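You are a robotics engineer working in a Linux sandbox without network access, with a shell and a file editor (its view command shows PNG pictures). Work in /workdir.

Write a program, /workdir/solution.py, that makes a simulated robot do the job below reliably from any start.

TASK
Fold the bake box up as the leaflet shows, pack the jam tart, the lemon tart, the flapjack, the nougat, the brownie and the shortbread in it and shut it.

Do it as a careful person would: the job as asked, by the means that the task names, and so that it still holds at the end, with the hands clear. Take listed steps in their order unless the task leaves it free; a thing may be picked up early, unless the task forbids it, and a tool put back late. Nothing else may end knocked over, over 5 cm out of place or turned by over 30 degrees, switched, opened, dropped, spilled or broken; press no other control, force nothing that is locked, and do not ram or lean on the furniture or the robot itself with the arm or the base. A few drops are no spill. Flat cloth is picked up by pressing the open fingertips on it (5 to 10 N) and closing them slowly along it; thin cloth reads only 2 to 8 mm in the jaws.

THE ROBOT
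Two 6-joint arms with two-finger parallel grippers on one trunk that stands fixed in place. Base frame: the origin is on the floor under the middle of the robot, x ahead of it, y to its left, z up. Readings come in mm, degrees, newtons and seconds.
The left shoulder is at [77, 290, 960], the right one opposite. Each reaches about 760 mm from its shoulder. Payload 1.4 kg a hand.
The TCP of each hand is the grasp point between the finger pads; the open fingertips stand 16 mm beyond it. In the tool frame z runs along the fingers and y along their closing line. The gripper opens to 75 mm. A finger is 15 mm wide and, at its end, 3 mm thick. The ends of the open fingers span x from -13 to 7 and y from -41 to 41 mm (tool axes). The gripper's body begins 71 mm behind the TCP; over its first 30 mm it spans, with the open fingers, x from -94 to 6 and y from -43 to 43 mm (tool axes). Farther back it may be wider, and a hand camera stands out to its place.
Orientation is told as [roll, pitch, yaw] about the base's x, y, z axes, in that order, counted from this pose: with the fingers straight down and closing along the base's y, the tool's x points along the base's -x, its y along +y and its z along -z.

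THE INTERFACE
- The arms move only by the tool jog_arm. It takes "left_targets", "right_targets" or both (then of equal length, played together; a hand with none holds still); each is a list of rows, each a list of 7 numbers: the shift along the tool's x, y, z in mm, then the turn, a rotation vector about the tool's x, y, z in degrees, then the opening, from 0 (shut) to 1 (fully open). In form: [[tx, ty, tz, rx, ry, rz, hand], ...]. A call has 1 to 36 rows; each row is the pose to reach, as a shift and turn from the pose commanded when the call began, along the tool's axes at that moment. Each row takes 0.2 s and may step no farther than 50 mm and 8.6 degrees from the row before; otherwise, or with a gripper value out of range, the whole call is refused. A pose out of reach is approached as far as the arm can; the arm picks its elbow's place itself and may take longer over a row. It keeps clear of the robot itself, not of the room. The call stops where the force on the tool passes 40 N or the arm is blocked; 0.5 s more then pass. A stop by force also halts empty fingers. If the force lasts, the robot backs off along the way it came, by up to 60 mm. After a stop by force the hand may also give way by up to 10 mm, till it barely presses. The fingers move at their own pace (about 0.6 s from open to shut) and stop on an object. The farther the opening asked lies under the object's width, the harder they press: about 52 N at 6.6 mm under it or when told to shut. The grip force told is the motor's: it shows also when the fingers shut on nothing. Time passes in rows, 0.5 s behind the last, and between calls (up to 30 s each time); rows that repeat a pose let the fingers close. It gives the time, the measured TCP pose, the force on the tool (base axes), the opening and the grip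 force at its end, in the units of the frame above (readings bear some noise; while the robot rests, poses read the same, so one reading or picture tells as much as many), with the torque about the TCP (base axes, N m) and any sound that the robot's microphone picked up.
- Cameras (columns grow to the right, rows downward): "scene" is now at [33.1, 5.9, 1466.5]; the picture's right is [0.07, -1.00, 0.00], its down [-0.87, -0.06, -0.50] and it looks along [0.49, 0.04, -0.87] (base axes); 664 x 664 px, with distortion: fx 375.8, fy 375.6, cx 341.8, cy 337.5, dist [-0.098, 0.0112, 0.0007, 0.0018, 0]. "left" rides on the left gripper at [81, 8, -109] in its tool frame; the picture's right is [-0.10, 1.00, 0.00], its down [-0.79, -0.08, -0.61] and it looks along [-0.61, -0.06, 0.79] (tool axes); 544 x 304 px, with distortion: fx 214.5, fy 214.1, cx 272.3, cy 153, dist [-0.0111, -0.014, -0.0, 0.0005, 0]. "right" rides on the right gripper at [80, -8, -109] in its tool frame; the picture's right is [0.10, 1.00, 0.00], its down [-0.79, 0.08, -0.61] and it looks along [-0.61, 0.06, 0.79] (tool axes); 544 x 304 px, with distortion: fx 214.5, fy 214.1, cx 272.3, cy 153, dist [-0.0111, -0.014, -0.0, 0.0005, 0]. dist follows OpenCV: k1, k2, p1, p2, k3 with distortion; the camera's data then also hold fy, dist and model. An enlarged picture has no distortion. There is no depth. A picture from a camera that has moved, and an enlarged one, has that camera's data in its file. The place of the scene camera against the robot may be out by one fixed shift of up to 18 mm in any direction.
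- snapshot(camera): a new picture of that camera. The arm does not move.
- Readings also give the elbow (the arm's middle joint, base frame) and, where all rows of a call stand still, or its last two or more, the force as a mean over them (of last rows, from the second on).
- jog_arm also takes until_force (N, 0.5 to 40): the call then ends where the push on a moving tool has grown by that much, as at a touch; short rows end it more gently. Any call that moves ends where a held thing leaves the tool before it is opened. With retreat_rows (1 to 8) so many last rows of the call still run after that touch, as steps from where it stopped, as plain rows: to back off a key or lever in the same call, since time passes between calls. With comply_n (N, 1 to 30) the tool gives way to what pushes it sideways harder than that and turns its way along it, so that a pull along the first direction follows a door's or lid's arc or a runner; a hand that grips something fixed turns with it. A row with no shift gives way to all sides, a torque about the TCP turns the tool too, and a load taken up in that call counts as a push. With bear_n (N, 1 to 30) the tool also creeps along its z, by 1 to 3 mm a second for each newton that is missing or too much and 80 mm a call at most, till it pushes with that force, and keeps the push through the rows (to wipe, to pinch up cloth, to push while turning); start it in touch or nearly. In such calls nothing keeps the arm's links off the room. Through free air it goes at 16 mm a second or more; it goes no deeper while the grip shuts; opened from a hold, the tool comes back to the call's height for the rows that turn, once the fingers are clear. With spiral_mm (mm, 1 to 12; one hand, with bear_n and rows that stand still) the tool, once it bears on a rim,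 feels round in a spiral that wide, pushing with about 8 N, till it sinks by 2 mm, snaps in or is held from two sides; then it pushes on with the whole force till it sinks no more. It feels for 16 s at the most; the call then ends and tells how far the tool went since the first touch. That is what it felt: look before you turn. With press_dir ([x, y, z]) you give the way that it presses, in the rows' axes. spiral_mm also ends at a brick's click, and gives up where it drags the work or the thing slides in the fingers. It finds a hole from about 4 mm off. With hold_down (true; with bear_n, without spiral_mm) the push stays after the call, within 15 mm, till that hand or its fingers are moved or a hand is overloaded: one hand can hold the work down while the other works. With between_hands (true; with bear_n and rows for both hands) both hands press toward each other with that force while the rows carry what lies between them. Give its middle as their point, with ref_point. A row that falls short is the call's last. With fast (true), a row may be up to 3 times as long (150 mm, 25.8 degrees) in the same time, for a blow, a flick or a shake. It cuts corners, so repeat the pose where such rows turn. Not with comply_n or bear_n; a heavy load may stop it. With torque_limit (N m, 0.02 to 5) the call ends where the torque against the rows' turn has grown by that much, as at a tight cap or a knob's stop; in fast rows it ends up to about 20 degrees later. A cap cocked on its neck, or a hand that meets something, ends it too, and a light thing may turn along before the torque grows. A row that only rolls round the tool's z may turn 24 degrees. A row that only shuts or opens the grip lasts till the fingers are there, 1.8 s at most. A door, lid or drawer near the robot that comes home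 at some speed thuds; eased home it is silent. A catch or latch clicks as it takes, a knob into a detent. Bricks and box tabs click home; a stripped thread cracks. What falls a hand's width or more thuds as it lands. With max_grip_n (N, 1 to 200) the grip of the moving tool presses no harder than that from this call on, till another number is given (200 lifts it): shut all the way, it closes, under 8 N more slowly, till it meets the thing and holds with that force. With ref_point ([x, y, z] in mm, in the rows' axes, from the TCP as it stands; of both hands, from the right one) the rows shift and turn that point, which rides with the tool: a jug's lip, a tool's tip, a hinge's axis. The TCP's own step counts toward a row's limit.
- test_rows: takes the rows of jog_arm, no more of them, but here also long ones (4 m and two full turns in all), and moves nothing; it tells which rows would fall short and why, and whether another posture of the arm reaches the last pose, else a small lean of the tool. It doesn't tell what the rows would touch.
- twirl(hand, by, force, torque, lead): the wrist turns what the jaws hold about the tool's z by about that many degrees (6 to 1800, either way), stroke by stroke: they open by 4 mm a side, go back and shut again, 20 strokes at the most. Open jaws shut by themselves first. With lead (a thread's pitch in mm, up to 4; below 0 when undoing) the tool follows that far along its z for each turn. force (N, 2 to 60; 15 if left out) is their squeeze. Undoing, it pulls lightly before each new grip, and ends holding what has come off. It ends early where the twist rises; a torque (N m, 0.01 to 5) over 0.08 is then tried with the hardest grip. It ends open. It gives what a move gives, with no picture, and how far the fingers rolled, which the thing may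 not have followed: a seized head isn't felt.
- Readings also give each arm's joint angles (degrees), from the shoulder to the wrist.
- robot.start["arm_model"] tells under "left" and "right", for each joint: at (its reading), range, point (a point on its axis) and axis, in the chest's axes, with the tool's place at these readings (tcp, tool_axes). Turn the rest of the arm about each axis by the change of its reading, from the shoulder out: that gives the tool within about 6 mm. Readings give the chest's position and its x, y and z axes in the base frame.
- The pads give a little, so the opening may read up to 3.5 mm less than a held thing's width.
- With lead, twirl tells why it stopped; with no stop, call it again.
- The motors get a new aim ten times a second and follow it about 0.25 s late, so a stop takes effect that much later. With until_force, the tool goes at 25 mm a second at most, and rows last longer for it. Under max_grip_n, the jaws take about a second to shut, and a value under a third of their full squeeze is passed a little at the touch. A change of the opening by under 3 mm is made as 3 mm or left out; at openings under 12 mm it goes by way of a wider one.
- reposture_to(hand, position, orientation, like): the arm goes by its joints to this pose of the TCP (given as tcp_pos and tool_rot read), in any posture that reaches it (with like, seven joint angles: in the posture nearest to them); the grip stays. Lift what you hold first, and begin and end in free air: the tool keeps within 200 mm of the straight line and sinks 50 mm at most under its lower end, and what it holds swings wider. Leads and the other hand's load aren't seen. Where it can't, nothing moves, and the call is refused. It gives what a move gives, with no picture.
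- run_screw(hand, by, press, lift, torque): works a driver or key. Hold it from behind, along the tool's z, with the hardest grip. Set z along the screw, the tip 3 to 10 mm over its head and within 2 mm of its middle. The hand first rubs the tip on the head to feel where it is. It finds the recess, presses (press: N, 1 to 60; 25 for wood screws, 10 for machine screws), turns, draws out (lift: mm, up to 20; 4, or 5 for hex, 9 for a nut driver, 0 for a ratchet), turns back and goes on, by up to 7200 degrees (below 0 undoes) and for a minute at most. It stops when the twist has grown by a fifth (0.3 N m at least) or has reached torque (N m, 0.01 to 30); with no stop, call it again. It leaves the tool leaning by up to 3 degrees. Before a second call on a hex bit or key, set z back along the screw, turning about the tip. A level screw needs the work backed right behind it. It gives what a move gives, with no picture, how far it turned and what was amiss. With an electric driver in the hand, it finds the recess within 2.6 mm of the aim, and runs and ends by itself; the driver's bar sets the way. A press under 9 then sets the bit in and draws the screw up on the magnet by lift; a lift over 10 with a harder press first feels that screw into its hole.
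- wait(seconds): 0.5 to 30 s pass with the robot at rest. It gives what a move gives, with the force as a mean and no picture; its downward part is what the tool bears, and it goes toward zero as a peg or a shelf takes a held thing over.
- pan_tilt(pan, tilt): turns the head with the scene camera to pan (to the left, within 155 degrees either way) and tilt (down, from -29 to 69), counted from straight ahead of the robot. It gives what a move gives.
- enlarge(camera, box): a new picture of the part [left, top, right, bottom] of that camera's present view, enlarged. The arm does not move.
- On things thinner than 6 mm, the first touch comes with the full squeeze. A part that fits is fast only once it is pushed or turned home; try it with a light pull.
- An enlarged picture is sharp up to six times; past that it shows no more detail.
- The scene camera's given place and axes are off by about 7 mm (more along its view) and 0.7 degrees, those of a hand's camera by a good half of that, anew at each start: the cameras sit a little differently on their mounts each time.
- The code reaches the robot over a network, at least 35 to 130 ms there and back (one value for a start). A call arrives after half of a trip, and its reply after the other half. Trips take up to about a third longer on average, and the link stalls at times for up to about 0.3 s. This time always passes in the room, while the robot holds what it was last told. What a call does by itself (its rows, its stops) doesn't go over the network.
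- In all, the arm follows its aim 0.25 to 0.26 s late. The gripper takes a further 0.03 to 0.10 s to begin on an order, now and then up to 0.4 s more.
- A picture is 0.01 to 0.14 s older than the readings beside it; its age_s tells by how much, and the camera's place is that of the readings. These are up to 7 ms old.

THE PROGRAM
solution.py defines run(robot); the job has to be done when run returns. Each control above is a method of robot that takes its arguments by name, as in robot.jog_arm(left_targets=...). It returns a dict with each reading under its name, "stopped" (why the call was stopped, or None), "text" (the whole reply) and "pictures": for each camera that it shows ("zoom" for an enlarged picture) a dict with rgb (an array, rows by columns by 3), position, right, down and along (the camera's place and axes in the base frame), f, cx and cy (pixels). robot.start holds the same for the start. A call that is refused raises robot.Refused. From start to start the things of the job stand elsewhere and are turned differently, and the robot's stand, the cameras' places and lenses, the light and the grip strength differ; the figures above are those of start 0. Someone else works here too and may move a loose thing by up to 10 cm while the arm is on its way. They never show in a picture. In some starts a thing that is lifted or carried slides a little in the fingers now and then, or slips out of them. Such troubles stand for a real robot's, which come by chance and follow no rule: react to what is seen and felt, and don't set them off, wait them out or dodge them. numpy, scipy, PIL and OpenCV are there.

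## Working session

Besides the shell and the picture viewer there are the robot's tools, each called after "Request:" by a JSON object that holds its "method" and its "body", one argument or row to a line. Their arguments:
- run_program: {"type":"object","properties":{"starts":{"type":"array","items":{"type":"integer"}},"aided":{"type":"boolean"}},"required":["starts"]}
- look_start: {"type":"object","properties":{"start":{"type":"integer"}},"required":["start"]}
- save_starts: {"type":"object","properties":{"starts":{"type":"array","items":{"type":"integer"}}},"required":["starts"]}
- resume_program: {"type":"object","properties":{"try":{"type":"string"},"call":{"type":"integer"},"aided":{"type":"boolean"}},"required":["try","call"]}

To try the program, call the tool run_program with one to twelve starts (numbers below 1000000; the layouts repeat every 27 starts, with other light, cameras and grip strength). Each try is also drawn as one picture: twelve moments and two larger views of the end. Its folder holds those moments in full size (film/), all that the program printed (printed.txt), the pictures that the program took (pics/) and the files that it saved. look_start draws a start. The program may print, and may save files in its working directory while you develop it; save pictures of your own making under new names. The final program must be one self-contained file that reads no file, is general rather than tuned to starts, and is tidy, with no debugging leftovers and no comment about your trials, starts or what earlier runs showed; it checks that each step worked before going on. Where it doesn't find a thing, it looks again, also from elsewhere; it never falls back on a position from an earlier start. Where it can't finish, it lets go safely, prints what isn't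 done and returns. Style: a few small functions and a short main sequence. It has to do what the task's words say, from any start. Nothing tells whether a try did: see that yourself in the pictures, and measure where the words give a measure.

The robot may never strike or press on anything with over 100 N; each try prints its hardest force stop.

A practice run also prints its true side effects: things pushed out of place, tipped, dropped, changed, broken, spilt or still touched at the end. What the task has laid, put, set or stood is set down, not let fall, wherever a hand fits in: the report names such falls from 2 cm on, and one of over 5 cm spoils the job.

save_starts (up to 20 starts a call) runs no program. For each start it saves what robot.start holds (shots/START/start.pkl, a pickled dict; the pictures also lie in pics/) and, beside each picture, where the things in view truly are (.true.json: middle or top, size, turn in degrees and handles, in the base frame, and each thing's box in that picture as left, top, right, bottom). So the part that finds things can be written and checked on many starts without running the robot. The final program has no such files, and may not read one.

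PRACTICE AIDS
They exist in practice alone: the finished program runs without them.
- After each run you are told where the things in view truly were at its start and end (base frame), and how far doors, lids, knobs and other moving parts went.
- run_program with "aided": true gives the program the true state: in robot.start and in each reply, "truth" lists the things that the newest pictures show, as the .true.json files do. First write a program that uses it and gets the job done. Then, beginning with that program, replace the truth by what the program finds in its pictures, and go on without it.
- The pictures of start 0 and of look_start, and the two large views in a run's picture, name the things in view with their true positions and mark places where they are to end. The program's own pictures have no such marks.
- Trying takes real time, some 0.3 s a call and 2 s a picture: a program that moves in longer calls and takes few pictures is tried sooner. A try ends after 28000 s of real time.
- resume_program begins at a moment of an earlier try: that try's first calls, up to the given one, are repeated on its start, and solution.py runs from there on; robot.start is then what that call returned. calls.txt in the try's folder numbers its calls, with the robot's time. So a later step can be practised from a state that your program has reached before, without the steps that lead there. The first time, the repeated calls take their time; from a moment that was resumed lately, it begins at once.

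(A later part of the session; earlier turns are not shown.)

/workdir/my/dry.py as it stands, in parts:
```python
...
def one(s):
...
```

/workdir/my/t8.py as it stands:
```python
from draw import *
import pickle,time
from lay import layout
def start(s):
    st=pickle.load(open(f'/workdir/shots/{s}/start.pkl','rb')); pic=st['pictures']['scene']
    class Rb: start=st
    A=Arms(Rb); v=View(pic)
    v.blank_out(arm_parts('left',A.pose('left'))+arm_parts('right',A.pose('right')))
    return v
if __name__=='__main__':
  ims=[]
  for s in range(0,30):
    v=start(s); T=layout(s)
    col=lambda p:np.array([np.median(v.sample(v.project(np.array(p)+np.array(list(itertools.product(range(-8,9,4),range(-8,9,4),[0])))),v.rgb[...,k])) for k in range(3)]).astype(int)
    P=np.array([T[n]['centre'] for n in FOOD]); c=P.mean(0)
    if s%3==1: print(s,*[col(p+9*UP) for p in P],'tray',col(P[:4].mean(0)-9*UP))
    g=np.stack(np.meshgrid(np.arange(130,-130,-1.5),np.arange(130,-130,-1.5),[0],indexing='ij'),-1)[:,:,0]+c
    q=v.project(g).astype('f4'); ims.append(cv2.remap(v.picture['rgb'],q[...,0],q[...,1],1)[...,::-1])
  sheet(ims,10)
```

View /workdir/my/v.jpg

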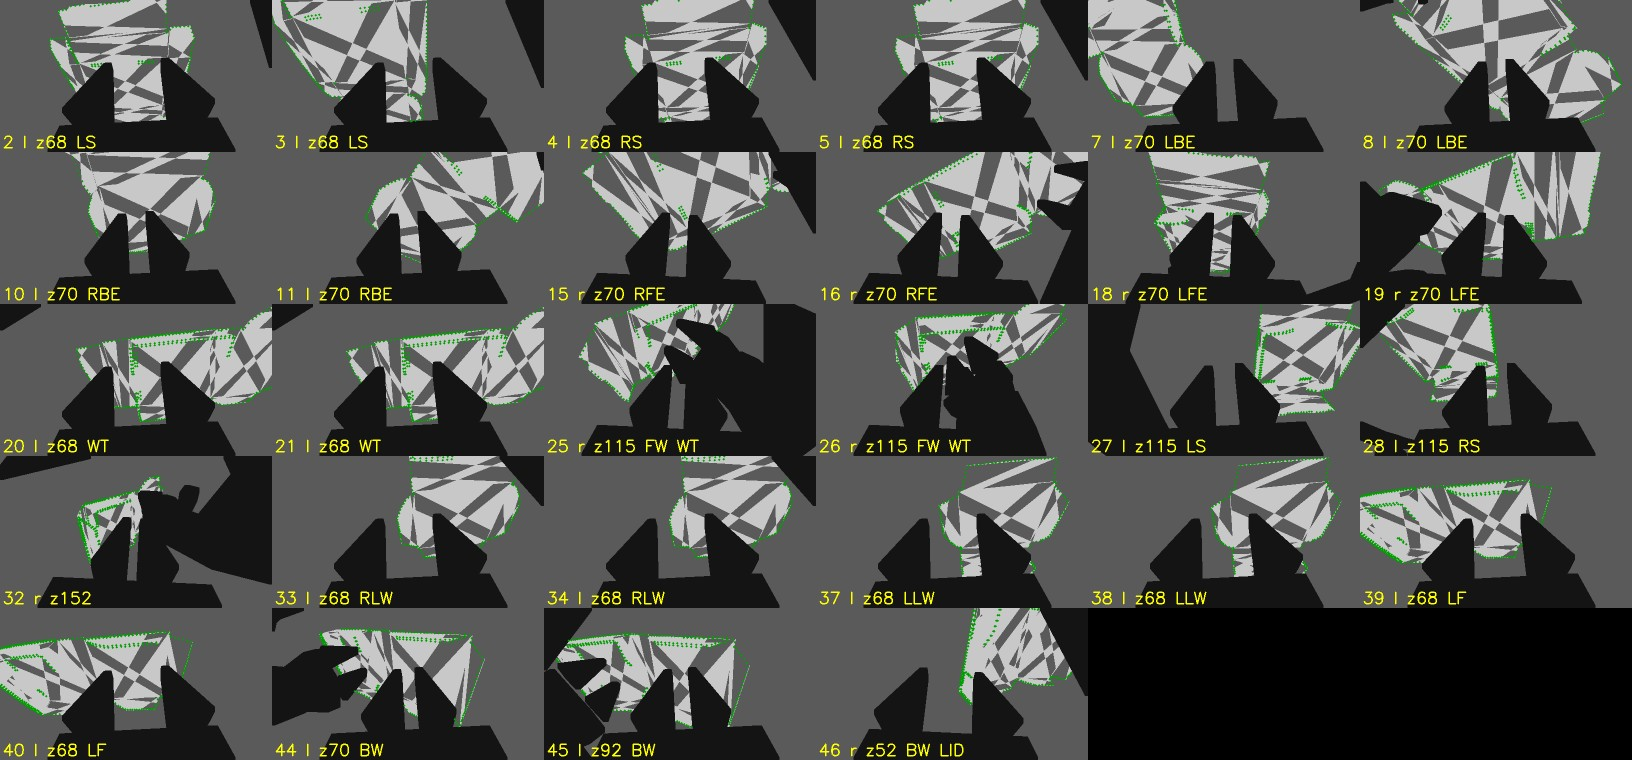

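```bash
cd /workdir/my; free -m | head -3; python3 - <<'EOF' | tail -1
import sys,resource; sys.argv=['x','9']
from dry import *
a=resource.getrusage(0).ru_maxrss; one(9); print(a//1024,resource.getrusage(0).ru_maxrss//1024)
EOF
```

```text
               total        used        free      shared  buff/cache   available
Mem:            3984         324        3411          13         476        3659
Swap:              0           0           0
105 253
```

Request:
{"method": "run_program", "body": {
  "starts": [27,28,30,32,33,36,37,38,50,53],
  "aided": true
}}

```text
start 27: the program ran to its end; ended at 1214 s after 463 calls; force stops 0; side effects: none; picture: runs/065_start27/film.png
truly, at the start (base frame, mm): bake box middle [484.0, 207.0, 741.0], turned -30.0 degrees; jam tart middle [346.0, -189.0, 752.0], turned -56.0 degrees; bake box inside top [485.0, 208.0, 743.0], turned -30.0 degrees; lemon tart middle [382.0, -256.0, 752.0], turned -68.0 degrees; flapjack middle [412.0, -153.0, 753.0], turned -57.0 degrees; nougat middle [448.0, -220.0, 754.0], turned -64.0 degrees; brownie middle [478.0, -117.0, 754.0], turned -53.0 degrees; shortbread middle [514.0, -184.0, 752.0], turned -66.0 degrees; baking tray middle [430.0, -187.0, 744.0], turned -61.0 degrees; bake box left front ear middle [333.0, 176.0, 741.0], turned to -0.0 degrees (shut 90.0, open 0.0); bake box inner wall middle [406.0, 74.0, 741.0], turned to 0.0 degrees (shut 90.0, open 0.0); bake box wall top middle [420.0, 97.0, 741.0], turned to -0.0 degrees (shut 90.0, open 0.0); bake box front wall middle [433.0, 120.0, 741.0], turned to -0.0 degrees (shut 90.0, open 0.0); bake box left side middle [384.0, 265.0, 741.0], turned to 0.0 degrees (shut 90.0, open 0.0); bake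 box right front ear middle [531.0, 60.0, 741.0], turned to -0.0 degrees (shut 90.0, open 0.0); bake box right side middle [583.0, 149.0, 741.0], turned to 0.0 degrees (shut 90.0, open 0.0)
truly, at the end (base frame, mm): bake box middle [414.0, 124.0, 742.0], turned -15.0 degrees; jam tart middle [346.0, -189.0, 752.0], turned -56.0 degrees; bake box inside top [414.0, 126.0, 743.0], turned -15.0 degrees; lemon tart middle [382.0, -256.0, 752.0], turned -68.0 degrees; flapjack middle [412.0, -153.0, 753.0], turned -57.0 degrees; nougat middle [448.0, -220.0, 754.0], turned -64.0 degrees; brownie middle [478.0, -117.0, 754.0], turned -53.0 degrees; shortbread middle [514.0, -184.0, 752.0], turned -66.0 degrees; bake box left lid wing middle [366.0, 344.0, 742.0], turned to 0.2 degrees (shut 90.0, open 0.0); bake box left back ear middle [362.0, 214.0, 772.0], turned to 92.2 degrees (shut 90.0, open 0.0); bake box lid flap middle [490.0, 400.0, 742.0], turned to 0.0 degrees (shut 90.0, open 0.0); bake box lid middle [466.0, 313.0, 741.0], turned to 0.0 degrees (shut 90.0, open 0.0); baking tray middle [430.0, -187.0, 744.0], turned -61.0 degrees; bake box left side middle [319.0, 151.0, 764.0], turned to 71.5 degrees (shut 90.0, open 0.0); bake box back wall middle [441.0, 221.0, 742.0], turned to -0.0 degrees (shut 90.0, open 0.0); bake box right back ear middle [511.0, 194.0, 766.0], turned to 43.2 degrees (shut 90.0, open 0.0)
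truly, parts that move: bake box left front ear turns from 90 (shut) to 0 (open) degrees: -0 at the start, -0 to 136.5 on the way, 80.9 at the end; bake box inner wall turns from 90 (shut) to 0 (open) degrees: 0 at the start, -6.4 to 15 on the way, 3.7 at the end; bake box wall top turns from 90 (shut) to 0 (open) degrees: -0 at the start, -0 to 85.4 on the way, 49.5 at the end; bake box front wall turns from 90 (shut) to 0 (open) degrees: -0 at the start, -0.1 to 90.9 on the way, 52 at the end; bake box left side turns from 90 (shut) to 0 (open) degrees: 0 at the start, 0 to 129.9 on the way, 71.5 at the end; bake box right front ear turns from 90 (shut) to 0 (open) degrees: -0 at the start, -27.4 to 129.4 on the way, 92.7 at the end; bake box right side turns from 90 (shut) to 0 (open) degrees: 0 at the start, 0 to 148.1 on the way, 87.3 at the end; bake box left back ear turns from 90 (shut) to 0 (open) degrees: 0 at the start, 0 to 157 on the way, 92.2 at the end
Not done from this step on: roll front (the inner wall does not go down)

start 28: the program ran to its end; ended at 1382 s after 539 calls; force stops 0; side effects: none; picture: runs/065_start28/film.png
truly, at the start (base frame, mm): bake box middle [486.0, 249.0, 741.0], turned -9.0 degrees; jam tart middle [431.0, -115.0, 752.0], turned -65.0 degrees; bake box inside top [486.0, 250.0, 743.0], turned -9.0 degrees; lemon tart middle [457.0, -186.0, 752.0], turned -77.0 degrees; flapjack middle [501.0, -89.0, 753.0], turned -66.0 degrees; nougat middle [528.0, -160.0, 754.0], turned -73.0 degrees; brownie middle [571.0, -62.0, 754.0], turned -62.0 degrees; shortbread middle [598.0, -134.0, 752.0], turned -75.0 degrees; bake box left front ear middle [356.0, 166.0, 741.0], turned to -0.0 degrees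 (shut 90.0, open 0.0); bake box left side middle [372.0, 267.0, 741.0], turned to 0.0 degrees (shut 90.0, open 0.0); bake box inner wall middle [461.0, 97.0, 741.0], turned to 0.0 degrees (shut 90.0, open 0.0); bake box wall top middle [465.0, 123.0, 741.0], turned to -0.0 degrees (shut 90.0, open 0.0); bake box front wall middle [470.0, 150.0, 741.0], turned to -0.0 degrees (shut 90.0, open 0.0); baking tray middle [514.0, -124.0, 744.0], turned -70.0 degrees; bake box left back ear middle [388.0, 365.0, 741.0], turned to 0.0 degrees (shut 90.0, open 0.0); bake box right front ear middle [583.0, 129.0, 741.0], turned to -0.0 degrees (shut 90.0, open 0.0)
truly, at the end (base frame, mm): bake box middle [345.0, 216.0, 742.0], turned -2.0 degrees; jam tart middle [431.0, -115.0, 752.0], turned -65.0 degrees; bake box inside top [345.0, 218.0, 743.0], turned -2.0 degrees; lemon tart middle [457.0, -186.0, 752.0], turned -77.0 degrees; flapjack middle [501.0, -89.0, 753.0], turned -66.0 degrees; nougat middle [528.0, -160.0, 754.0], turned -73.0 degrees; brownie middle [571.0, -62.0, 754.0], turned -62.0 degrees; shortbread middle [598.0, -134.0, 752.0], turned -75.0 degrees; bake box left lid wing middle [263.0, 417.0, 759.0], turned to 85.9 degrees (shut 90.0, open 0.0); bake box lid flap middle [354.0, 493.0, 757.0], turned to 56.5 degrees (shut 90.0, open 0.0); bake box lid middle [351.0, 411.0, 742.0], turned to -0.0 degrees (shut 90.0, open 0.0); bake box left back ear middle [282.0, 291.0, 765.0], turned to 92.0 degrees (shut 90.0, open 0.0); bake box back wall middle [348.0, 317.0, 742.0], turned to 0.0 degrees (shut 90.0, open 0.0); bake box right lid wing middle [448.0, 411.0, 756.0], turned to 56.5 degrees (shut 90.0, open 0.0); bake box left side middle [253.0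, 219.0, 765.0], turned to 89.7 degrees (shut 90.0, open 0.0); bake box right back ear middle [413.0, 289.0, 766.0], turned to 85.5 degrees (shut 90.0, open 0.0)
truly, parts that move: bake box left front ear turns from 90 (shut) to 0 (open) degrees: -0 at the start, -51 to 149 on the way, 87.3 at the end; bake box left side turns from 90 (shut) to 0 (open) degrees: 0 at the start, 0 to 152.9 on the way, 89.7 at the end; bake box inner wall turns from 90 (shut) to 0 (open) degrees: 0 at the start, -3.6 to 109.9 on the way, 63 at the end; bake box wall top turns from 90 (shut) to 0 (open) degrees: -0 at the start, -0.1 to 96.8 on the way, 53 at the end; bake box front wall turns from 90 (shut) to 0 (open) degrees: -0 at the start, -0.1 to 90 on the way, 50 at the end; bake box left back ear turns from 90 (shut) to 0 (open) degrees: 0 at the start, -51 to 156.3 on the way, 92 at the end; bake box right front ear turns from 90 (shut) to 0 (open) degrees: -0 at the start, -38.3 to 136.3 on the way, 85.7 at the end; bake box left lid wing turns from 90 (shut) to 0 (open) degrees: 0 at the start, 0 to 147.6 on the way, 85.9 at the end
Not done from this step on: raise back (the box is not to be seen)

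start 30: the program ran to its end; ended at 1197 s after 465 calls; force stops 1, the hardest at 40 N; side effects: none; picture: runs/065_start30/film.png
truly, at the start (base frame, mm): bake box middle [416.0, 239.0, 741.0], turned -98.0 degrees; jam tart middle [296.0, -145.0, 752.0], turned -26.0 degrees; bake box inside top [418.0, 239.0, 743.0], turned -98.0 degrees; lemon tart middle [361.0, -185.0, 752.0], turned -38.0 degrees; flapjack middle [335.0, -81.0, 753.0], turned -27.0 degrees; nougat middle [400.0, -121.0, 754.0], turned -34.0 degrees; brownie middle [374.0, -17.0, 754.0], turned -23.0 degrees; shortbread middle [439.0, -57.0, 752.0], turned -36.0 degrees; bake box right front ear middle [299.0, 140.0, 741.0], turned to -0.0 degrees (shut 90.0, open 0.0); bake box right side middle [401.0, 125.0, 741.0], turned to 0.0 degrees (shut 90.0, open 0.0); bake box front wall middle [317.0, 253.0, 741.0], turned to -0.0 degrees (shut 90.0, open 0.0); bake box wall top middle [290.0, 257.0, 741.0], turned to -0.0 degrees (shut 90.0, open 0.0); bake box inner wall middle [264.0, 260.0, 741.0], turned to 0.0 degrees (shut 90.0, open 0.0); bake box right back ear middle [499.0, 112.0, 741.0], turned to 0.0 degrees (shut 90.0, open 0.0); baking tray middle [367.0, -101.0, 744.0], turned -31.0 degrees; bake box back wall middle [516.0, 226.0, 741.0], turned to -0.0 degrees (shut 90.0, open 0.0)
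truly, at the end (base frame, mm): bake box middle [347.0, 155.0, 741.0], turned 6.0 degrees; jam tart middle [296.0, -145.0, 752.0], turned -26.0 degrees; bake box inside top [347.0, 156.0, 743.0], turned 6.0 degrees; lemon tart middle [361.0, -185.0, 752.0], turned -38.0 degrees; flapjack middle [335.0, -81.0, 753.0], turned -27.0 degrees; nougat middle [400.0, -121.0, 754.0], turned -34.0 degrees; brownie middle [374.0, -17.0, 754.0], turned -23.0 degrees; shortbread middle [439.0, -57.0, 752.0], turned -36.0 degrees; bake box lid flap middle [319.0, 439.0, 742.0], turned to 1.0 degrees (shut 90.0, open 0.0); bake box left lid wing middle [223.0, 342.0, 742.0], turned to 0.1 degrees (shut 90.0, open 0.0); bake box lid middle [328.0, 349.0, 741.0], turned to -0.0 degrees (shut 90.0, open 0.0); bake box left back ear middle [274.0, 223.0, 766.0], turned to 86.1 degrees (shut 90.0, open 0.0); bake box right lid wing middle [432.0, 362.0, 742.0], turned to 0.2 degrees (shut 90.0, open 0.0); bake box back wall middle [337.0, 254.0, 741.0], turned to 0.0 degrees (shut 90.0, open 0.0); bake box right back ear middle [405.0, 240.0, 766.0], turned to 77.3 degrees (shut 90.0, open 0.0); bake box left side middle [255.0, 146.0, 765.0], turned to 88.7 degrees (shut 90.0, open 0.0)
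truly, parts that move: bake box right front ear turns from 90 (shut) to 0 (open) degrees: -0 at the start, -23.6 to 149.3 on the way, 89.6 at the end; bake box right side turns from 90 (shut) to 0 (open) degrees: 0 at the start, 0 to 144.6 on the way, 88.6 at the end; bake box front wall turns from 90 (shut) to 0 (open) degrees: -0 at the start, -0.1 to 90.4 on the way, 89.5 at the end; bake box wall top turns from 90 (shut) to 0 (open) degrees: -0 at the start, -0.1 to 96.9 on the way, 77.7 at the end; bake box inner wall turns from 90 (shut) to 0 (open) degrees: 0 at the start, -1 to 109.1 on the way, 101.2 at the end; bake box right back ear turns from 90 (shut) to 0 (open) degrees: 0 at the start, -23.6 to 131.7 on the way, 77.3 at the end; bake box back wall turns from 90 (shut) to 0 (open) degrees: -0 at the start, -3.5 to 4 on the way, 0 at the end; bake box left front ear turns from 90 (shut) to 0 (open) degrees: -0 at the start, -27.9 to 128.8 on the way, 89.6 at the end
Not done from this step on: roll front (the box is not where it was)

start 32: the program ran to its end; ended at 1253 s after 487 calls; force stops 0; side effects: none; picture: runs/065_start32/film.png
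truly, at the start (base frame, mm): bake box middle [499.0, 241.0, 741.0], turned -39.0 degrees; jam tart middle [486.0, -157.0, 752.0], turned -21.0 degrees; bake box inside top [500.0, 243.0, 743.0], turned -39.0 degrees; lemon tart middle [555.0, -190.0, 752.0], turned -33.0 degrees; flapjack middle [520.0, -89.0, 753.0], turned -22.0 degrees; nougat middle [588.0, -123.0, 754.0], turned -29.0 degrees; brownie middle [553.0, -22.0, 754.0], turned -18.0 degrees; shortbread middle [621.0, -56.0, 752.0], turned -31.0 degrees; bake box left front ear middle [345.0, 234.0, 741.0], turned to -0.0 degrees (shut 90.0, open 0.0); bake box wall top middle [419.0, 143.0, 741.0], turned to -0.0 degrees (shut 90.0, open 0.0); bake box inner wall middle [402.0, 122.0, 741.0], turned to 0.0 degrees (shut 90.0, open 0.0); bake box front wall middle [436.0, 164.0, 741.0], turned to -0.0 degrees (shut 90.0, open 0.0); bake box left side middle [409.0, 314.0, 741.0], turned to 0.0 degrees (shut 90.0, open 0.0); bake box right front ear middle [524.0, 89.0, 741.0], turned to -0.0 degrees (shut 90.0, open 0.0); bake box left back ear middle [472.0, 391.0, 741.0], turned to 0.0 degrees (shut 90.0, open 0.0); bake box right side middle [588.0, 169.0, 741.0], turned to 0.0 degrees (shut 90.0, open 0.0)
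truly, at the end (base frame, mm): bake box middle [412.0, 129.0, 742.0], turned -14.0 degrees; jam tart middle [487.0, -156.0, 752.0], turned -21.0 degrees; bake box inside top [413.0, 131.0, 743.0], turned -14.0 degrees; lemon tart middle [555.0, -190.0, 752.0], turned -33.0 degrees; flapjack middle [520.0, -89.0, 753.0], turned -22.0 degrees; nougat middle [588.0, -123.0, 754.0], turned -29.0 degrees; brownie middle [553.0, -22.0, 754.0], turned -18.0 degrees; shortbread middle [621.0, -55.0, 752.0], turned -31.0 degrees; bake box left lid wing middle [357.0, 347.0, 742.0], turned to 0.2 degrees (shut 90.0, open 0.0); bake box left back ear middle [364.0, 218.0, 768.0], turned to 86.5 degrees (shut 90.0, open 0.0); bake box lid flap middle [480.0, 407.0, 742.0], turned to 0.0 degrees (shut 90.0, open 0.0); bake box lid middle [459.0, 319.0, 741.0], turned to 0.0 degrees (shut 90.0, open 0.0); bake box left side middle [321.0, 151.0, 765.0], turned to 83.7 degrees (shut 90.0, open 0.0); bake box back wall middle [436.0, 226.0, 742.0], turned to -0.0 degrees (shut 90.0, open 0.0)
truly, parts that move: bake box left front ear turns from 90 (shut) to 0 (open) degrees: -0 at the start, -27.9 to 129.5 on the way, 76.7 at the end; bake box wall top turns from 90 (shut) to 0 (open) degrees: -0 at the start, -0 to 156.7 on the way, 81.6 at the end; bake box inner wall turns from 90 (shut) to 0 (open) degrees: 0 at the start, -4.1 to 15.2 on the way, 3.7 at the end; bake box front wall turns from 90 (shut) to 0 (open) degrees: -0 at the start, -0.8 to 76.4 on the way, 11.1 at the end; bake box left side turns from 90 (shut) to 0 (open) degrees: 0 at the start, 0 to 146.3 on the way, 83.7 at the end; bake box right front ear turns from 90 (shut) to 0 (open) degrees: -0 at the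 start, -75.6 to -0 on the way, -23.5 at the end; bake box left back ear turns from 90 (shut) to 0 (open) degrees: 0 at the start, -27.9 to 146.9 on the way, 86.5 at the end; bake box right side turns from 90 (shut) to 0 (open) degrees: 0 at the start, 0 to 160 on the way, 86.4 at the end
Not done from this step on: roll front (the inner wall does not go down)

start 33: the program ran to its end; ended at 1236 s after 493 calls; force stops 1, the hardest at 56 N; side effects: none; picture: runs/065_start33/film.png
truly, at the start (base frame, mm): bake box middle [559.0, 244.0, 741.0], turned 32.0 degrees; jam tart middle [459.0, -244.0, 752.0], turned -14.0 degrees; bake box inside top [558.0, 246.0, 743.0], turned 32.0 degrees; lemon tart middle [531.0, -269.0, 752.0], turned -26.0 degrees; flapjack middle [484.0, -174.0, 753.0], turned -15.0 degrees; nougat middle [555.0, -199.0, 754.0], turned -22.0 degrees; brownie middle [508.0, -103.0, 754.0], turned -11.0 degrees; shortbread middle [580.0, -128.0, 752.0], turned -24.0 degrees; bake box left side middle [462.0, 183.0, 741.0], turned to 0.0 degrees (shut 90.0, open 0.0); bake box left back ear middle [409.0, 267.0, 741.0], turned to 0.0 degrees (shut 90.0, open 0.0); bake box left front ear middle [517.0, 96.0, 741.0], turned to -0.0 degrees (shut 90.0, open 0.0); bake box left lid wing middle [364.0, 356.0, 741.0], turned to 0.0 degrees (shut 90.0, open 0.0); bake box back wall middle [505.0, 329.0, 741.0], turned to -0.0 degrees (shut 90.0, open 0.0); bake box front wall middle [613.0, 160.0, 741.0], turned to -0.0 degrees (shut 90.0, open 0.0); bake box wall top middle [627.0, 137.0, 741.0], turned to -0.0 degrees (shut 90.0, open 0.0); bake box inner wall middle [641.0, 115.0, 741.0], turned to 0.0 degrees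 (shut 90.0, open 0.0)
truly, at the end (base frame, mm): bake box middle [479.0, 104.0, 742.0], turned -58.0 degrees; jam tart middle [459.0, -244.0, 752.0], turned -14.0 degrees; bake box inside top [480.0, 105.0, 743.0], turned -58.0 degrees; lemon tart middle [531.0, -269.0, 752.0], turned -26.0 degrees; flapjack middle [484.0, -174.0, 753.0], turned -15.0 degrees; nougat middle [555.0, -199.0, 754.0], turned -22.0 degrees; brownie middle [508.0, -103.0, 754.0], turned -11.0 degrees; shortbread middle [580.0, -128.0, 752.0], turned -24.0 degrees; bake box left side middle [431.0, 182.0, 765.0], turned to 89.3 degrees (shut 90.0, open 0.0); baking tray middle [520.0, -186.0, 744.0], turned -19.0 degrees; bake box left front ear middle [383.0, 118.0, 765.0], turned to 88.4 degrees (shut 90.0, open 0.0); bake box left back ear middle [506.0, 198.0, 765.0], turned to 91.9 degrees (shut 90.0, open 0.0)
truly, parts that move: bake box left side turns from 90 (shut) to 0 (open) degrees: 0 at the start, 0 to 153.3 on the way, 89.3 at the end; bake box left back ear turns from 90 (shut) to 0 (open) degrees: 0 at the start, -53.9 to 156.4 on the way, 91.9 at the end; bake box left front ear turns from 90 (shut) to 0 (open) degrees: -0 at the start, -54 to 150.2 on the way, 88.4 at the end; bake box left lid wing turns from 90 (shut) to 0 (open) degrees: 0 at the start, 0 to 0.5 on the way, 0.5 at the end; bake box back wall turns from 90 (shut) to 0 (open) degrees: -0 at the start, -0.9 to 9.5 on the way, 0.1 at the end; bake box front wall turns from 90 (shut) to 0 (open) degrees: -0 at the start, -7.3 to 2.7 on the way, 0.9 at the end; bake box wall top turns from 90 (shut) to 0 (open) degrees: -0 at the start, -0 to 92.9 on the way, 48.7 at the end; bake box inner wall turns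 from 90 (shut) to 0 (open) degrees: 0 at the start, -0.1 to 15.2 on the way, 4.5 at the end
Not done from this step on: raise front (the front wall does not stay folded)

start 36: the program ran to its end; ended at 1646 s after 718 calls; force stops 2, the hardest at 40 N; side effects: none; picture: runs/065_start36/film.png
truly, at the start (base frame, mm): bake box middle [374.0, 188.0, 741.0], turned -71.0 degrees; jam tart middle [424.0, -38.0, 752.0], turned -85.0 degrees; bake box inside top [376.0, 189.0, 743.0], turned -71.0 degrees; lemon tart middle [424.0, -114.0, 752.0], turned -97.0 degrees; flapjack middle [499.0, -38.0, 753.0], turned -86.0 degrees; nougat middle [499.0, -114.0, 754.0], turned -93.0 degrees; brownie middle [574.0, -37.0, 754.0], turned -82.0 degrees; shortbread middle [574.0, -113.0, 752.0], turned -95.0 degrees; bake box front wall middle [279.0, 156.0, 741.0], turned to -0.0 degrees (shut 90.0, open 0.0); bake box wall top middle [254.0, 148.0, 741.0], turned to -0.0 degrees (shut 90.0, open 0.0); bake box right side middle [411.0, 79.0, 741.0], turned to 0.0 degrees (shut 90.0, open 0.0); bake box inner wall middle [228.0, 139.0, 741.0], turned to -0.0 degrees (shut 90.0, open 0.0); bake box left side middle [337.0, 297.0, 741.0], turned to 0.0 degrees (shut 90.0, open 0.0); bake box back wall middle [469.0, 220.0, 741.0], turned to -0.0 degrees (shut 90.0, open 0.0); bake box right front ear middle [314.0, 46.0, 741.0], turned to -0.0 degrees (shut 90.0, open 0.0); bake box left front ear middle [240.0, 264.0, 741.0], turned to -0.0 degrees (shut 90.0, open 0.0)
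truly, at the end (base frame, mm): bake box middle [311.0, 156.0, 741.0], turned -13.0 degrees; jam tart middle [267.0, 200.0, 751.0], turned 178.0 degrees; bake box inside top [311.0, 158.0, 743.0], turned -13.0 degrees; lemon tart middle [362.0, 179.0, 751.0], turned -96.0 degrees; flapjack middle [257.0, 144.0, 752.0], turned -104.0 degrees; nougat middle [319.0, 191.0, 753.0], turned -104.0 degrees; brownie middle [573.0, -39.0, 754.0], turned -81.0 degrees; shortbread middle [575.0, -114.0, 752.0], turned -94.0 degrees; bake box left lid wing middle [270.0, 369.0, 767.0], turned to 84.2 degrees (shut 90.0, open 0.0); bake box lid flap middle [374.0, 425.0, 770.0], turned to 55.5 degrees (shut 90.0, open 0.0); bake box lid middle [356.0, 346.0, 749.0], turned to -1.5 degrees (shut 90.0, open 0.0); bake box left back ear middle [264.0, 242.0, 765.0], turned to 91.6 degrees (shut 90.0, open 0.0); bake box back wall middle [334.0, 254.0, 743.0], turned to 4.7 degrees (shut 90.0, open 0.0); bake box right lid wing middle [450.0, 326.0, 765.0], turned to 58.7 degrees (shut 90.0, open 0.0); bake box left side middle [221.0, 178.0, 765.0], turned to 89.7 degrees (shut 90.0, open 0.0); bake box right back ear middle [391.0, 214.0, 765.0], turned to 86.4 degrees (shut 90.0, open 0.0)
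truly, parts that move: bake box front wall turns from 90 (shut) to 0 (open) degrees: -0 at the start, -0.1 to 89.9 on the way, 89.4 at the end; bake box wall top turns from 90 (shut) to 0 (open) degrees: -0 at the start, -0 to 96.9 on the way, 94.3 at the end; bake box right side turns from 90 (shut) to 0 (open) degrees: 0 at the start, 0 to 150 on the way, 89.7 at the end; bake box inner wall turns from 90 (shut) to 0 (open) degrees: -0 at the start, -0.5 to 107.8 on the way, 84.8 at the end; bake box left side turns from 90 (shut) to 0 (open) degrees: 0 at the start, 0 to 151.6 on the way, 89.7 at the end; bake box back wall turns from 90 (shut) to 0 (open) degrees: -0 at the start, -1 to 19.5 on the way, 4.7 at the end; bake box right front ear turns from 90 (shut) to 0 (open) degrees: -0 at the start, -33.1 to 151.6 on the way, 89.6 at the end; bake box left front ear turns from 90 (shut) to 0 (open) degrees: -0 at the start, -38.9 to 149.3 on the way, 89.6 at the end
Not done from this step on: pack brownie (the brownie is not in the fingers)

start 37: the program ran to its end; ended at 443 s after 189 calls; force stops 1, the hardest at 40 N; side effects: none; picture: runs/065_start37/film.png
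truly, at the start (base frame, mm): bake box middle [517.0, 205.0, 741.0], turned -11.0 degrees; jam tart middle [504.0, -238.0, 752.0], turned 111.0 degrees; bake box inside top [518.0, 207.0, 743.0], turned -11.0 degrees; lemon tart middle [482.0, -165.0, 752.0], turned 99.0 degrees; flapjack middle [432.0, -259.0, 753.0], turned 110.0 degrees; nougat middle [410.0, -187.0, 754.0], turned 103.0 degrees; brownie middle [360.0, -281.0, 754.0], turned 114.0 degrees; shortbread middle [338.0, -208.0, 752.0], turned 101.0 degrees; baking tray middle [421.0, -223.0, 744.0], turned 106.0 degrees; bake box left front ear middle [385.0, 126.0, 741.0], turned to -0.0 degrees (shut 90.0, open 0.0); bake box left side middle [404.0, 227.0, 741.0], turned to 0.0 degrees (shut 90.0, open 0.0); bake box inner wall middle [489.0, 54.0, 741.0], turned to 0.0 degrees (shut 90.0, open 0.0); bake box wall top middle [494.0, 80.0, 741.0], turned to -0.0 degrees (shut 90.0, open 0.0); bake box front wall middle [499.0, 107.0, 741.0], turned to -0.0 degrees (shut 90.0, open 0.0); bake box left back ear middle [423.0, 325.0, 741.0], turned to 0.0 degrees (shut 90.0, open 0.0); bake box right front ear middle [611.0, 84.0, 741.0], turned to -0.0 degrees (shut 90.0, open 0.0)
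truly, at the end (base frame, mm): bake box middle [397.0, 212.0, 742.0], turned 0.0 degrees; jam tart middle [504.0, -238.0, 752.0], turned 111.0 degrees; bake box inside top [397.0, 214.0, 743.0], turned 0.0 degrees; lemon tart middle [482.0, -165.0, 752.0], turned 99.0 degrees; flapjack middle [432.0, -259.0, 753.0], turned 110.0 degrees; nougat middle [410.0, -187.0, 754.0], turned 103.0 degrees; brownie middle [360.0, -281.0, 754.0], turned 114.0 degrees; shortbread middle [338.0, -208.0, 752.0], turned 101.0 degrees; bake box left lid wing middle [293.0, 411.0, 742.0], turned to 0.0 degrees (shut 90.0, open 0.0); bake box left back ear middle [300.0, 312.0, 764.0], turned to -8.6 degrees (shut 90.0, open 0.0); bake box lid flap middle [399.0, 498.0, 742.0], turned to 0.0 degrees (shut 90.0, open 0.0); bake box lid middle [398.0, 407.0, 741.0], turned to -0.0 degrees (shut 90.0, open 0.0); bake box back wall middle [398.0, 312.0, 742.0], turned to 0.0 degrees (shut 90.0, open 0.0); bake box left side middle [304.0, 213.0, 765.0], turned to 84.7 degrees (shut 90.0, open 0.0); baking tray middle [421.0, -223.0, 744.0], turned 106.0 degrees; bake box right lid wing middle [503.0, 410.0, 742.0], turned to 0.0 degrees (shut 90.0, open 0.0)
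truly, parts that move: bake box left front ear turns from 90 (shut) to 0 (open) degrees: -0 at the start, -21.6 to -0 on the way, -8.5 at the end; bake box left side turns from 90 (shut) to 0 (open) degrees: 0 at the start, 0 to 143.8 on the way, 84.7 at the end; bake box inner wall turns from 90 (shut) to 0 (open) degrees: 0 at the start, 0 to 0 on the way, -0 at the end; bake box wall top turns from 90 (shut) to 0 (open) degrees: -0 at the start, -0 to -0 on the way, -0 at the end; bake box front wall turns from 90 (shut) to 0 (open) degrees: -0 at the start, -0 to 0.1 on the way, 0.1 at the end; bake box left back ear turns from 90 (shut) to 0 (open) degrees: 0 at the start, -21.5 to 0 on the way, -8.6 at the end; bake box right front ear turns from 90 (shut) to 0 (open) degrees: -0 at the start, -29.3 to -0 on the way, -11.5 at the end; bake box left lid wing turns from 90 (shut) to 0 (open) degrees: 0 at the start, 0 to 0 on the way, 0 at the end
Not done from this step on: fold ear left back ear (the box is not where it was)

start 38: the program ran to its end; ended at 1218 s after 473 calls; force stops 0; side effects: none; picture: runs/065_start38/film.png
truly, at the start (base frame, mm): bake box middle [394.0, 178.0, 741.0], turned -37.0 degrees; jam tart middle [528.0, -101.0, 752.0], turned -163.0 degrees; bake box inside top [395.0, 179.0, 743.0], turned -37.0 degrees; lemon tart middle [454.0, -116.0, 752.0], turned -175.0 degrees; flapjack middle [543.0, -174.0, 753.0], turned -164.0 degrees; nougat middle [469.0, -190.0, 754.0], turned -171.0 degrees; brownie middle [558.0, -248.0, 754.0], turned -160.0 degrees; shortbread middle [484.0, -263.0, 752.0], turned -173.0 degrees; bake box inner wall middle [300.0, 56.0, 741.0], turned to 0.0 degrees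 (shut 90.0, open 0.0); bake box wall top middle [316.0, 77.0, 741.0], turned to -0.0 degrees (shut 90.0, open 0.0); bake box front wall middle [333.0, 98.0, 741.0], turned to -0.0 degrees (shut 90.0, open 0.0); bake box left front ear middle [240.0, 167.0, 741.0], turned to -0.0 degrees (shut 90.0, open 0.0); bake box right front ear middle [423.0, 27.0, 741.0], turned to -0.0 degrees (shut 90.0, open 0.0); baking tray middle [506.0, -182.0, 744.0], turned -168.0 degrees; bake box left side middle [302.0, 248.0, 741.0], turned to 0.0 degrees (shut 90.0, open 0.0); bake box right side middle [485.0, 108.0, 741.0], turned to 0.0 degrees (shut 90.0, open 0.0)
truly, at the end (base frame, mm): bake box middle [385.0, 161.0, 742.0], turned -9.0 degrees; jam tart middle [528.0, -101.0, 752.0], turned -163.0 degrees; bake box inside top [386.0, 163.0, 743.0], turned -9.0 degrees; lemon tart middle [454.0, -116.0, 752.0], turned -175.0 degrees; flapjack middle [543.0, -174.0, 753.0], turned -164.0 degrees; nougat middle [469.0, -190.0, 754.0], turned -171.0 degrees; brownie middle [558.0, -248.0, 754.0], turned -160.0 degrees; shortbread middle [484.0, -263.0, 752.0], turned -173.0 degrees; bake box left lid wing middle [311.0, 373.0, 742.0], turned to 0.2 degrees (shut 90.0, open 0.0); bake box lid flap middle [428.0, 444.0, 742.0], turned to 0.0 degrees (shut 90.0, open 0.0); bake box lid middle [414.0, 354.0, 741.0], turned to 0.0 degrees (shut 90.0, open 0.0); bake box left back ear middle [330.0, 241.0, 767.0], turned to 94.4 degrees (shut 90.0, open 0.0); bake box back wall middle [400.0, 260.0, 742.0], turned to -0.0 degrees (shut 90.0, open 0.0); bake box left side middle [293.0, 175.0, 765.0], turned to 86.2 degrees (shut 90.0, open 0.0); bake box right lid wing middle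 [518.0, 342.0, 742.0], turned to 0.2 degrees (shut 90.0, open 0.0); bake box right back ear middle [462.0, 226.0, 766.0], turned to 85.2 degrees (shut 90.0, open 0.0)
truly, parts that move: bake box inner wall turns from 90 (shut) to 0 (open) degrees: 0 at the start, -7.7 to 15.7 on the way, 2.1 at the end; bake box wall top turns from 90 (shut) to 0 (open) degrees: -0 at the start, -0 to 94.8 on the way, 55 at the end; bake box front wall turns from 90 (shut) to 0 (open) degrees: -0 at the start, -0.1 to 90.7 on the way, 51.8 at the end; bake box left front ear turns from 90 (shut) to 0 (open) degrees: -0 at the start, -23.5 to 137.6 on the way, 84.4 at the end; bake box right front ear turns from 90 (shut) to 0 (open) degrees: -0 at the start, -27.9 to 138.1 on the way, 89.7 at the end; bake box left side turns from 90 (shut) to 0 (open) degrees: 0 at the start, 0 to 144.5 on the way, 86.2 at the end; bake box right side turns from 90 (shut) to 0 (open) degrees: 0 at the start, 0 to 146.6 on the way, 86.9 at the end; bake box left back ear turns from 90 (shut) to 0 (open) degrees: 0 at the start, -23.5 to 159.6 on the way, 94.4 at the end
Not done from this step on: roll front (the inner wall does not go down)

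start 50: the program ran to its end; ended at 346 s after 159 calls; force stops 0; side effects: none; picture: runs/065_start50/film.png
truly, at the start (base frame, mm): bake box middle [453.0, 111.0, 741.0], turned 4.0 degrees; jam tart middle [549.0, -159.0, 752.0], turned -133.0 degrees; bake box inside top [453.0, 113.0, 743.0], turned 4.0 degrees; lemon tart middle [493.0, -211.0, 752.0], turned -145.0 degrees; flapjack middle [599.0, -215.0, 753.0], turned -134.0 degrees; nougat middle [543.0, -266.0, 754.0], turned -141.0 degrees; brownie middle [650.0, -270.0, 754.0], turned -130.0 degrees; shortbread middle [594.0, -321.0, 752.0], turned -143.0 degrees; bake box left side middle [338.0, 102.0, 741.0], turned to 0.0 degrees (shut 90.0, open 0.0); bake box left front ear middle [346.0, 0.0, 741.0], turned to -0.0 degrees (shut 90.0, open 0.0); bake box left back ear middle [331.0, 202.0, 741.0], turned to 0.0 degrees (shut 90.0, open 0.0); bake box front wall middle [461.0, 11.0, 741.0], turned to -0.0 degrees (shut 90.0, open 0.0); bake box wall top middle [463.0, -16.0, 741.0], turned to -0.0 degrees (shut 90.0, open 0.0); bake box back wall middle [445.0, 211.0, 741.0], turned to -0.0 degrees (shut 90.0, open 0.0); bake box inner wall middle [465.0, -42.0, 741.0], turned to 0.0 degrees (shut 90.0, open 0.0); bake box left lid wing middle [333.0, 301.0, 741.0], turned to 0.0 degrees (shut 90.0, open 0.0)
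truly, at the end (base frame, mm): bake box middle [468.0, 181.0, 742.0], turned -25.0 degrees; jam tart middle [549.0, -159.0, 752.0], turned -133.0 degrees; bake box inside top [469.0, 183.0, 743.0], turned -25.0 degrees; lemon tart middle [493.0, -211.0, 752.0], turned -145.0 degrees; flapjack middle [599.0, -215.0, 753.0], turned -134.0 degrees; nougat middle [543.0, -266.0, 754.0], turned -141.0 degrees; brownie middle [650.0, -270.0, 754.0], turned -130.0 degrees; shortbread middle [594.0, -321.0, 752.0], turned -143.0 degrees; bake box left back ear middle [407.0, 320.0, 742.0], turned to 1.1 degrees (shut 90.0, open 0.0); bake box left lid wing middle [458.0, 405.0, 742.0], turned to 0.3 degrees (shut 90.0, open 0.0); bake box left side middle [364.0, 230.0, 742.0], turned to 0.0 degrees (shut 90.0, open 0.0); bake box left front ear middle [321.0, 138.0, 742.0], turned to 0.3 degrees (shut 90.0, open 0.0); bake box lid middle [552.0, 358.0, 742.0], turned to -0.0 degrees (shut 90.0, open 0.0); bake box back wall middle [511.0, 272.0, 742.0], turned to 0.0 degrees (shut 90.0, open 0.0); bake box lid flap middle [590.0, 440.0, 742.0], turned to 0.0 degrees (shut 90.0, open 0.0)
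truly, parts that move: bake box left side turns from 90 (shut) to 0 (open) degrees: 0 at the start, 0 to 0 on the way, 0 at the end; bake box left front ear turns from 90 (shut) to 0 (open) degrees: -0 at the start, -0 to 0.3 on the way, 0.3 at the end; bake box left back ear turns from 90 (shut) to 0 (open) degrees: 0 at the start, 0 to 1.2 on the way, 1.1 at the end; bake box front wall turns from 90 (shut) to 0 (open) degrees: -0 at the start, -0 to 0.1 on the way, 0 at the end; bake box wall top turns from 90 (shut) to 0 (open) degrees: -0 at the start, -0 to -0 on the way, 0 at the end; bake box back wall turns from 90 (shut) to 0 (open) degrees: -0 at the start, -0 to 0.8 on the way, 0 at the end; bake box inner wall turns from 90 (shut) to 0 (open) degrees: 0 at the start, 0 to 0 on the way, 0 at the end; bake box left lid wing turns from 90 (shut) to 0 (open) degrees: 0 at the start, 0 to 0.3 on the way, 0.3 at the end
Not done from this step on: fold flap left side (the box is not where it was)

start 53: the program ran to its end; ended at 1077 s after 409 calls; force stops 0; side effects: none; picture: runs/065_start53/film.png
truly, at the start (base frame, mm): bake box middle [345.0, 235.0, 741.0], turned -15.0 degrees; jam tart middle [228.0, -167.0, 752.0], turned 0.0 degrees; bake box inside top [345.0, 236.0, 743.0], turned -15.0 degrees; lemon tart middle [304.0, -173.0, 752.0], turned -12.0 degrees; flapjack middle [235.0, -93.0, 753.0], turned -1.0 degrees; nougat middle [310.0, -99.0, 754.0], turned -8.0 degrees; brownie middle [241.0, -18.0, 754.0], turned 3.0 degrees; shortbread middle [316.0, -24.0, 752.0], turned -10.0 degrees; bake box wall top middle [312.0, 112.0, 741.0], turned to -0.0 degrees (shut 90.0, open 0.0); bake box inner wall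 middle [305.0, 86.0, 741.0], turned to 0.0 degrees (shut 90.0, open 0.0); bake box front wall middle [319.0, 138.0, 741.0], turned to -0.0 degrees (shut 90.0, open 0.0); baking tray middle [272.0, -96.0, 744.0], turned -5.0 degrees; bake box right front ear middle [430.0, 106.0, 741.0], turned to -0.0 degrees (shut 90.0, open 0.0); bake box left front ear middle [207.0, 165.0, 741.0], turned to -0.0 degrees (shut 90.0, open 0.0); bake box right side middle [456.0, 205.0, 741.0], turned to 0.0 degrees (shut 90.0, open 0.0); bake box left side middle [234.0, 264.0, 741.0], turned to 0.0 degrees (shut 90.0, open 0.0)
truly, at the end (base frame, mm): bake box middle [427.0, 222.0, 742.0], turned 18.0 degrees; jam tart middle [226.0, -179.0, 752.0], turned -6.0 degrees; bake box inside top [427.0, 224.0, 743.0], turned 18.0 degrees; lemon tart middle [301.0, -193.0, 752.0], turned -18.0 degrees; flapjack middle [240.0, -105.0, 753.0], turned -7.0 degrees; nougat middle [315.0, -119.0, 754.0], turned -14.0 degrees; brownie middle [254.0, -31.0, 754.0], turned -3.0 degrees; shortbread middle [328.0, -45.0, 752.0], turned -16.0 degrees; bake box left lid wing middle [266.0, 378.0, 742.0], turned to 0.2 degrees (shut 90.0, open 0.0); bake box lid flap middle [339.0, 494.0, 742.0], turned to 0.0 degrees (shut 90.0, open 0.0); bake box lid middle [367.0, 408.0, 742.0], turned to -0.0 degrees (shut 90.0, open 0.0); bake box left back ear middle [324.0, 269.0, 776.0], turned to 82.6 degrees (shut 90.0, open 0.0); bake box back wall middle [396.0, 318.0, 742.0], turned to -0.0 degrees (shut 90.0, open 0.0); bake box right lid wing middle [466.0, 443.0, 742.0], turned to 0.1 degrees (shut 90.0, open 0.0); bake box right back ear middle [471.0, 312.0, 769.0], turned to 93.0 degrees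 (shut 90.0, open 0.0); bake box left side middle [327.0, 190.0, 761.0], turned to 54.5 degrees (shut 90.0, open 0.0)
truly, parts that move: bake box wall top turns from 90 (shut) to 0 (open) degrees: -0 at the start, -0 to 89.1 on the way, 37.1 at the end; bake box inner wall turns from 90 (shut) to 0 (open) degrees: 0 at the start, -5.3 to 13.9 on the way, -1.4 at the end; bake box front wall turns from 90 (shut) to 0 (open) degrees: -0 at the start, -0 to 73.9 on the way, 39.3 at the end; bake box right front ear turns from 90 (shut) to 0 (open) degrees: -0 at the start, -21.8 to 135.2 on the way, 79.7 at the end; bake box left front ear turns from 90 (shut) to 0 (open) degrees: -0 at the start, -0 to 130.8 on the way, 76.9 at the end; bake box right side turns from 90 (shut) to 0 (open) degrees: 0 at the start, 0 to 146 on the way, 79.2 at the end; bake box left side turns from 90 (shut) to 0 (open) degrees: 0 at the start, 0 to 126.4 on the way, 54.5 at the end; bake box left lid wing turns from 90 (shut) to 0 (open) degrees: 0 at the start, 0 to 0.2 on the way, 0.2 at the end
Not done from this step on: square side left side (the left side is not in the fingers)
```

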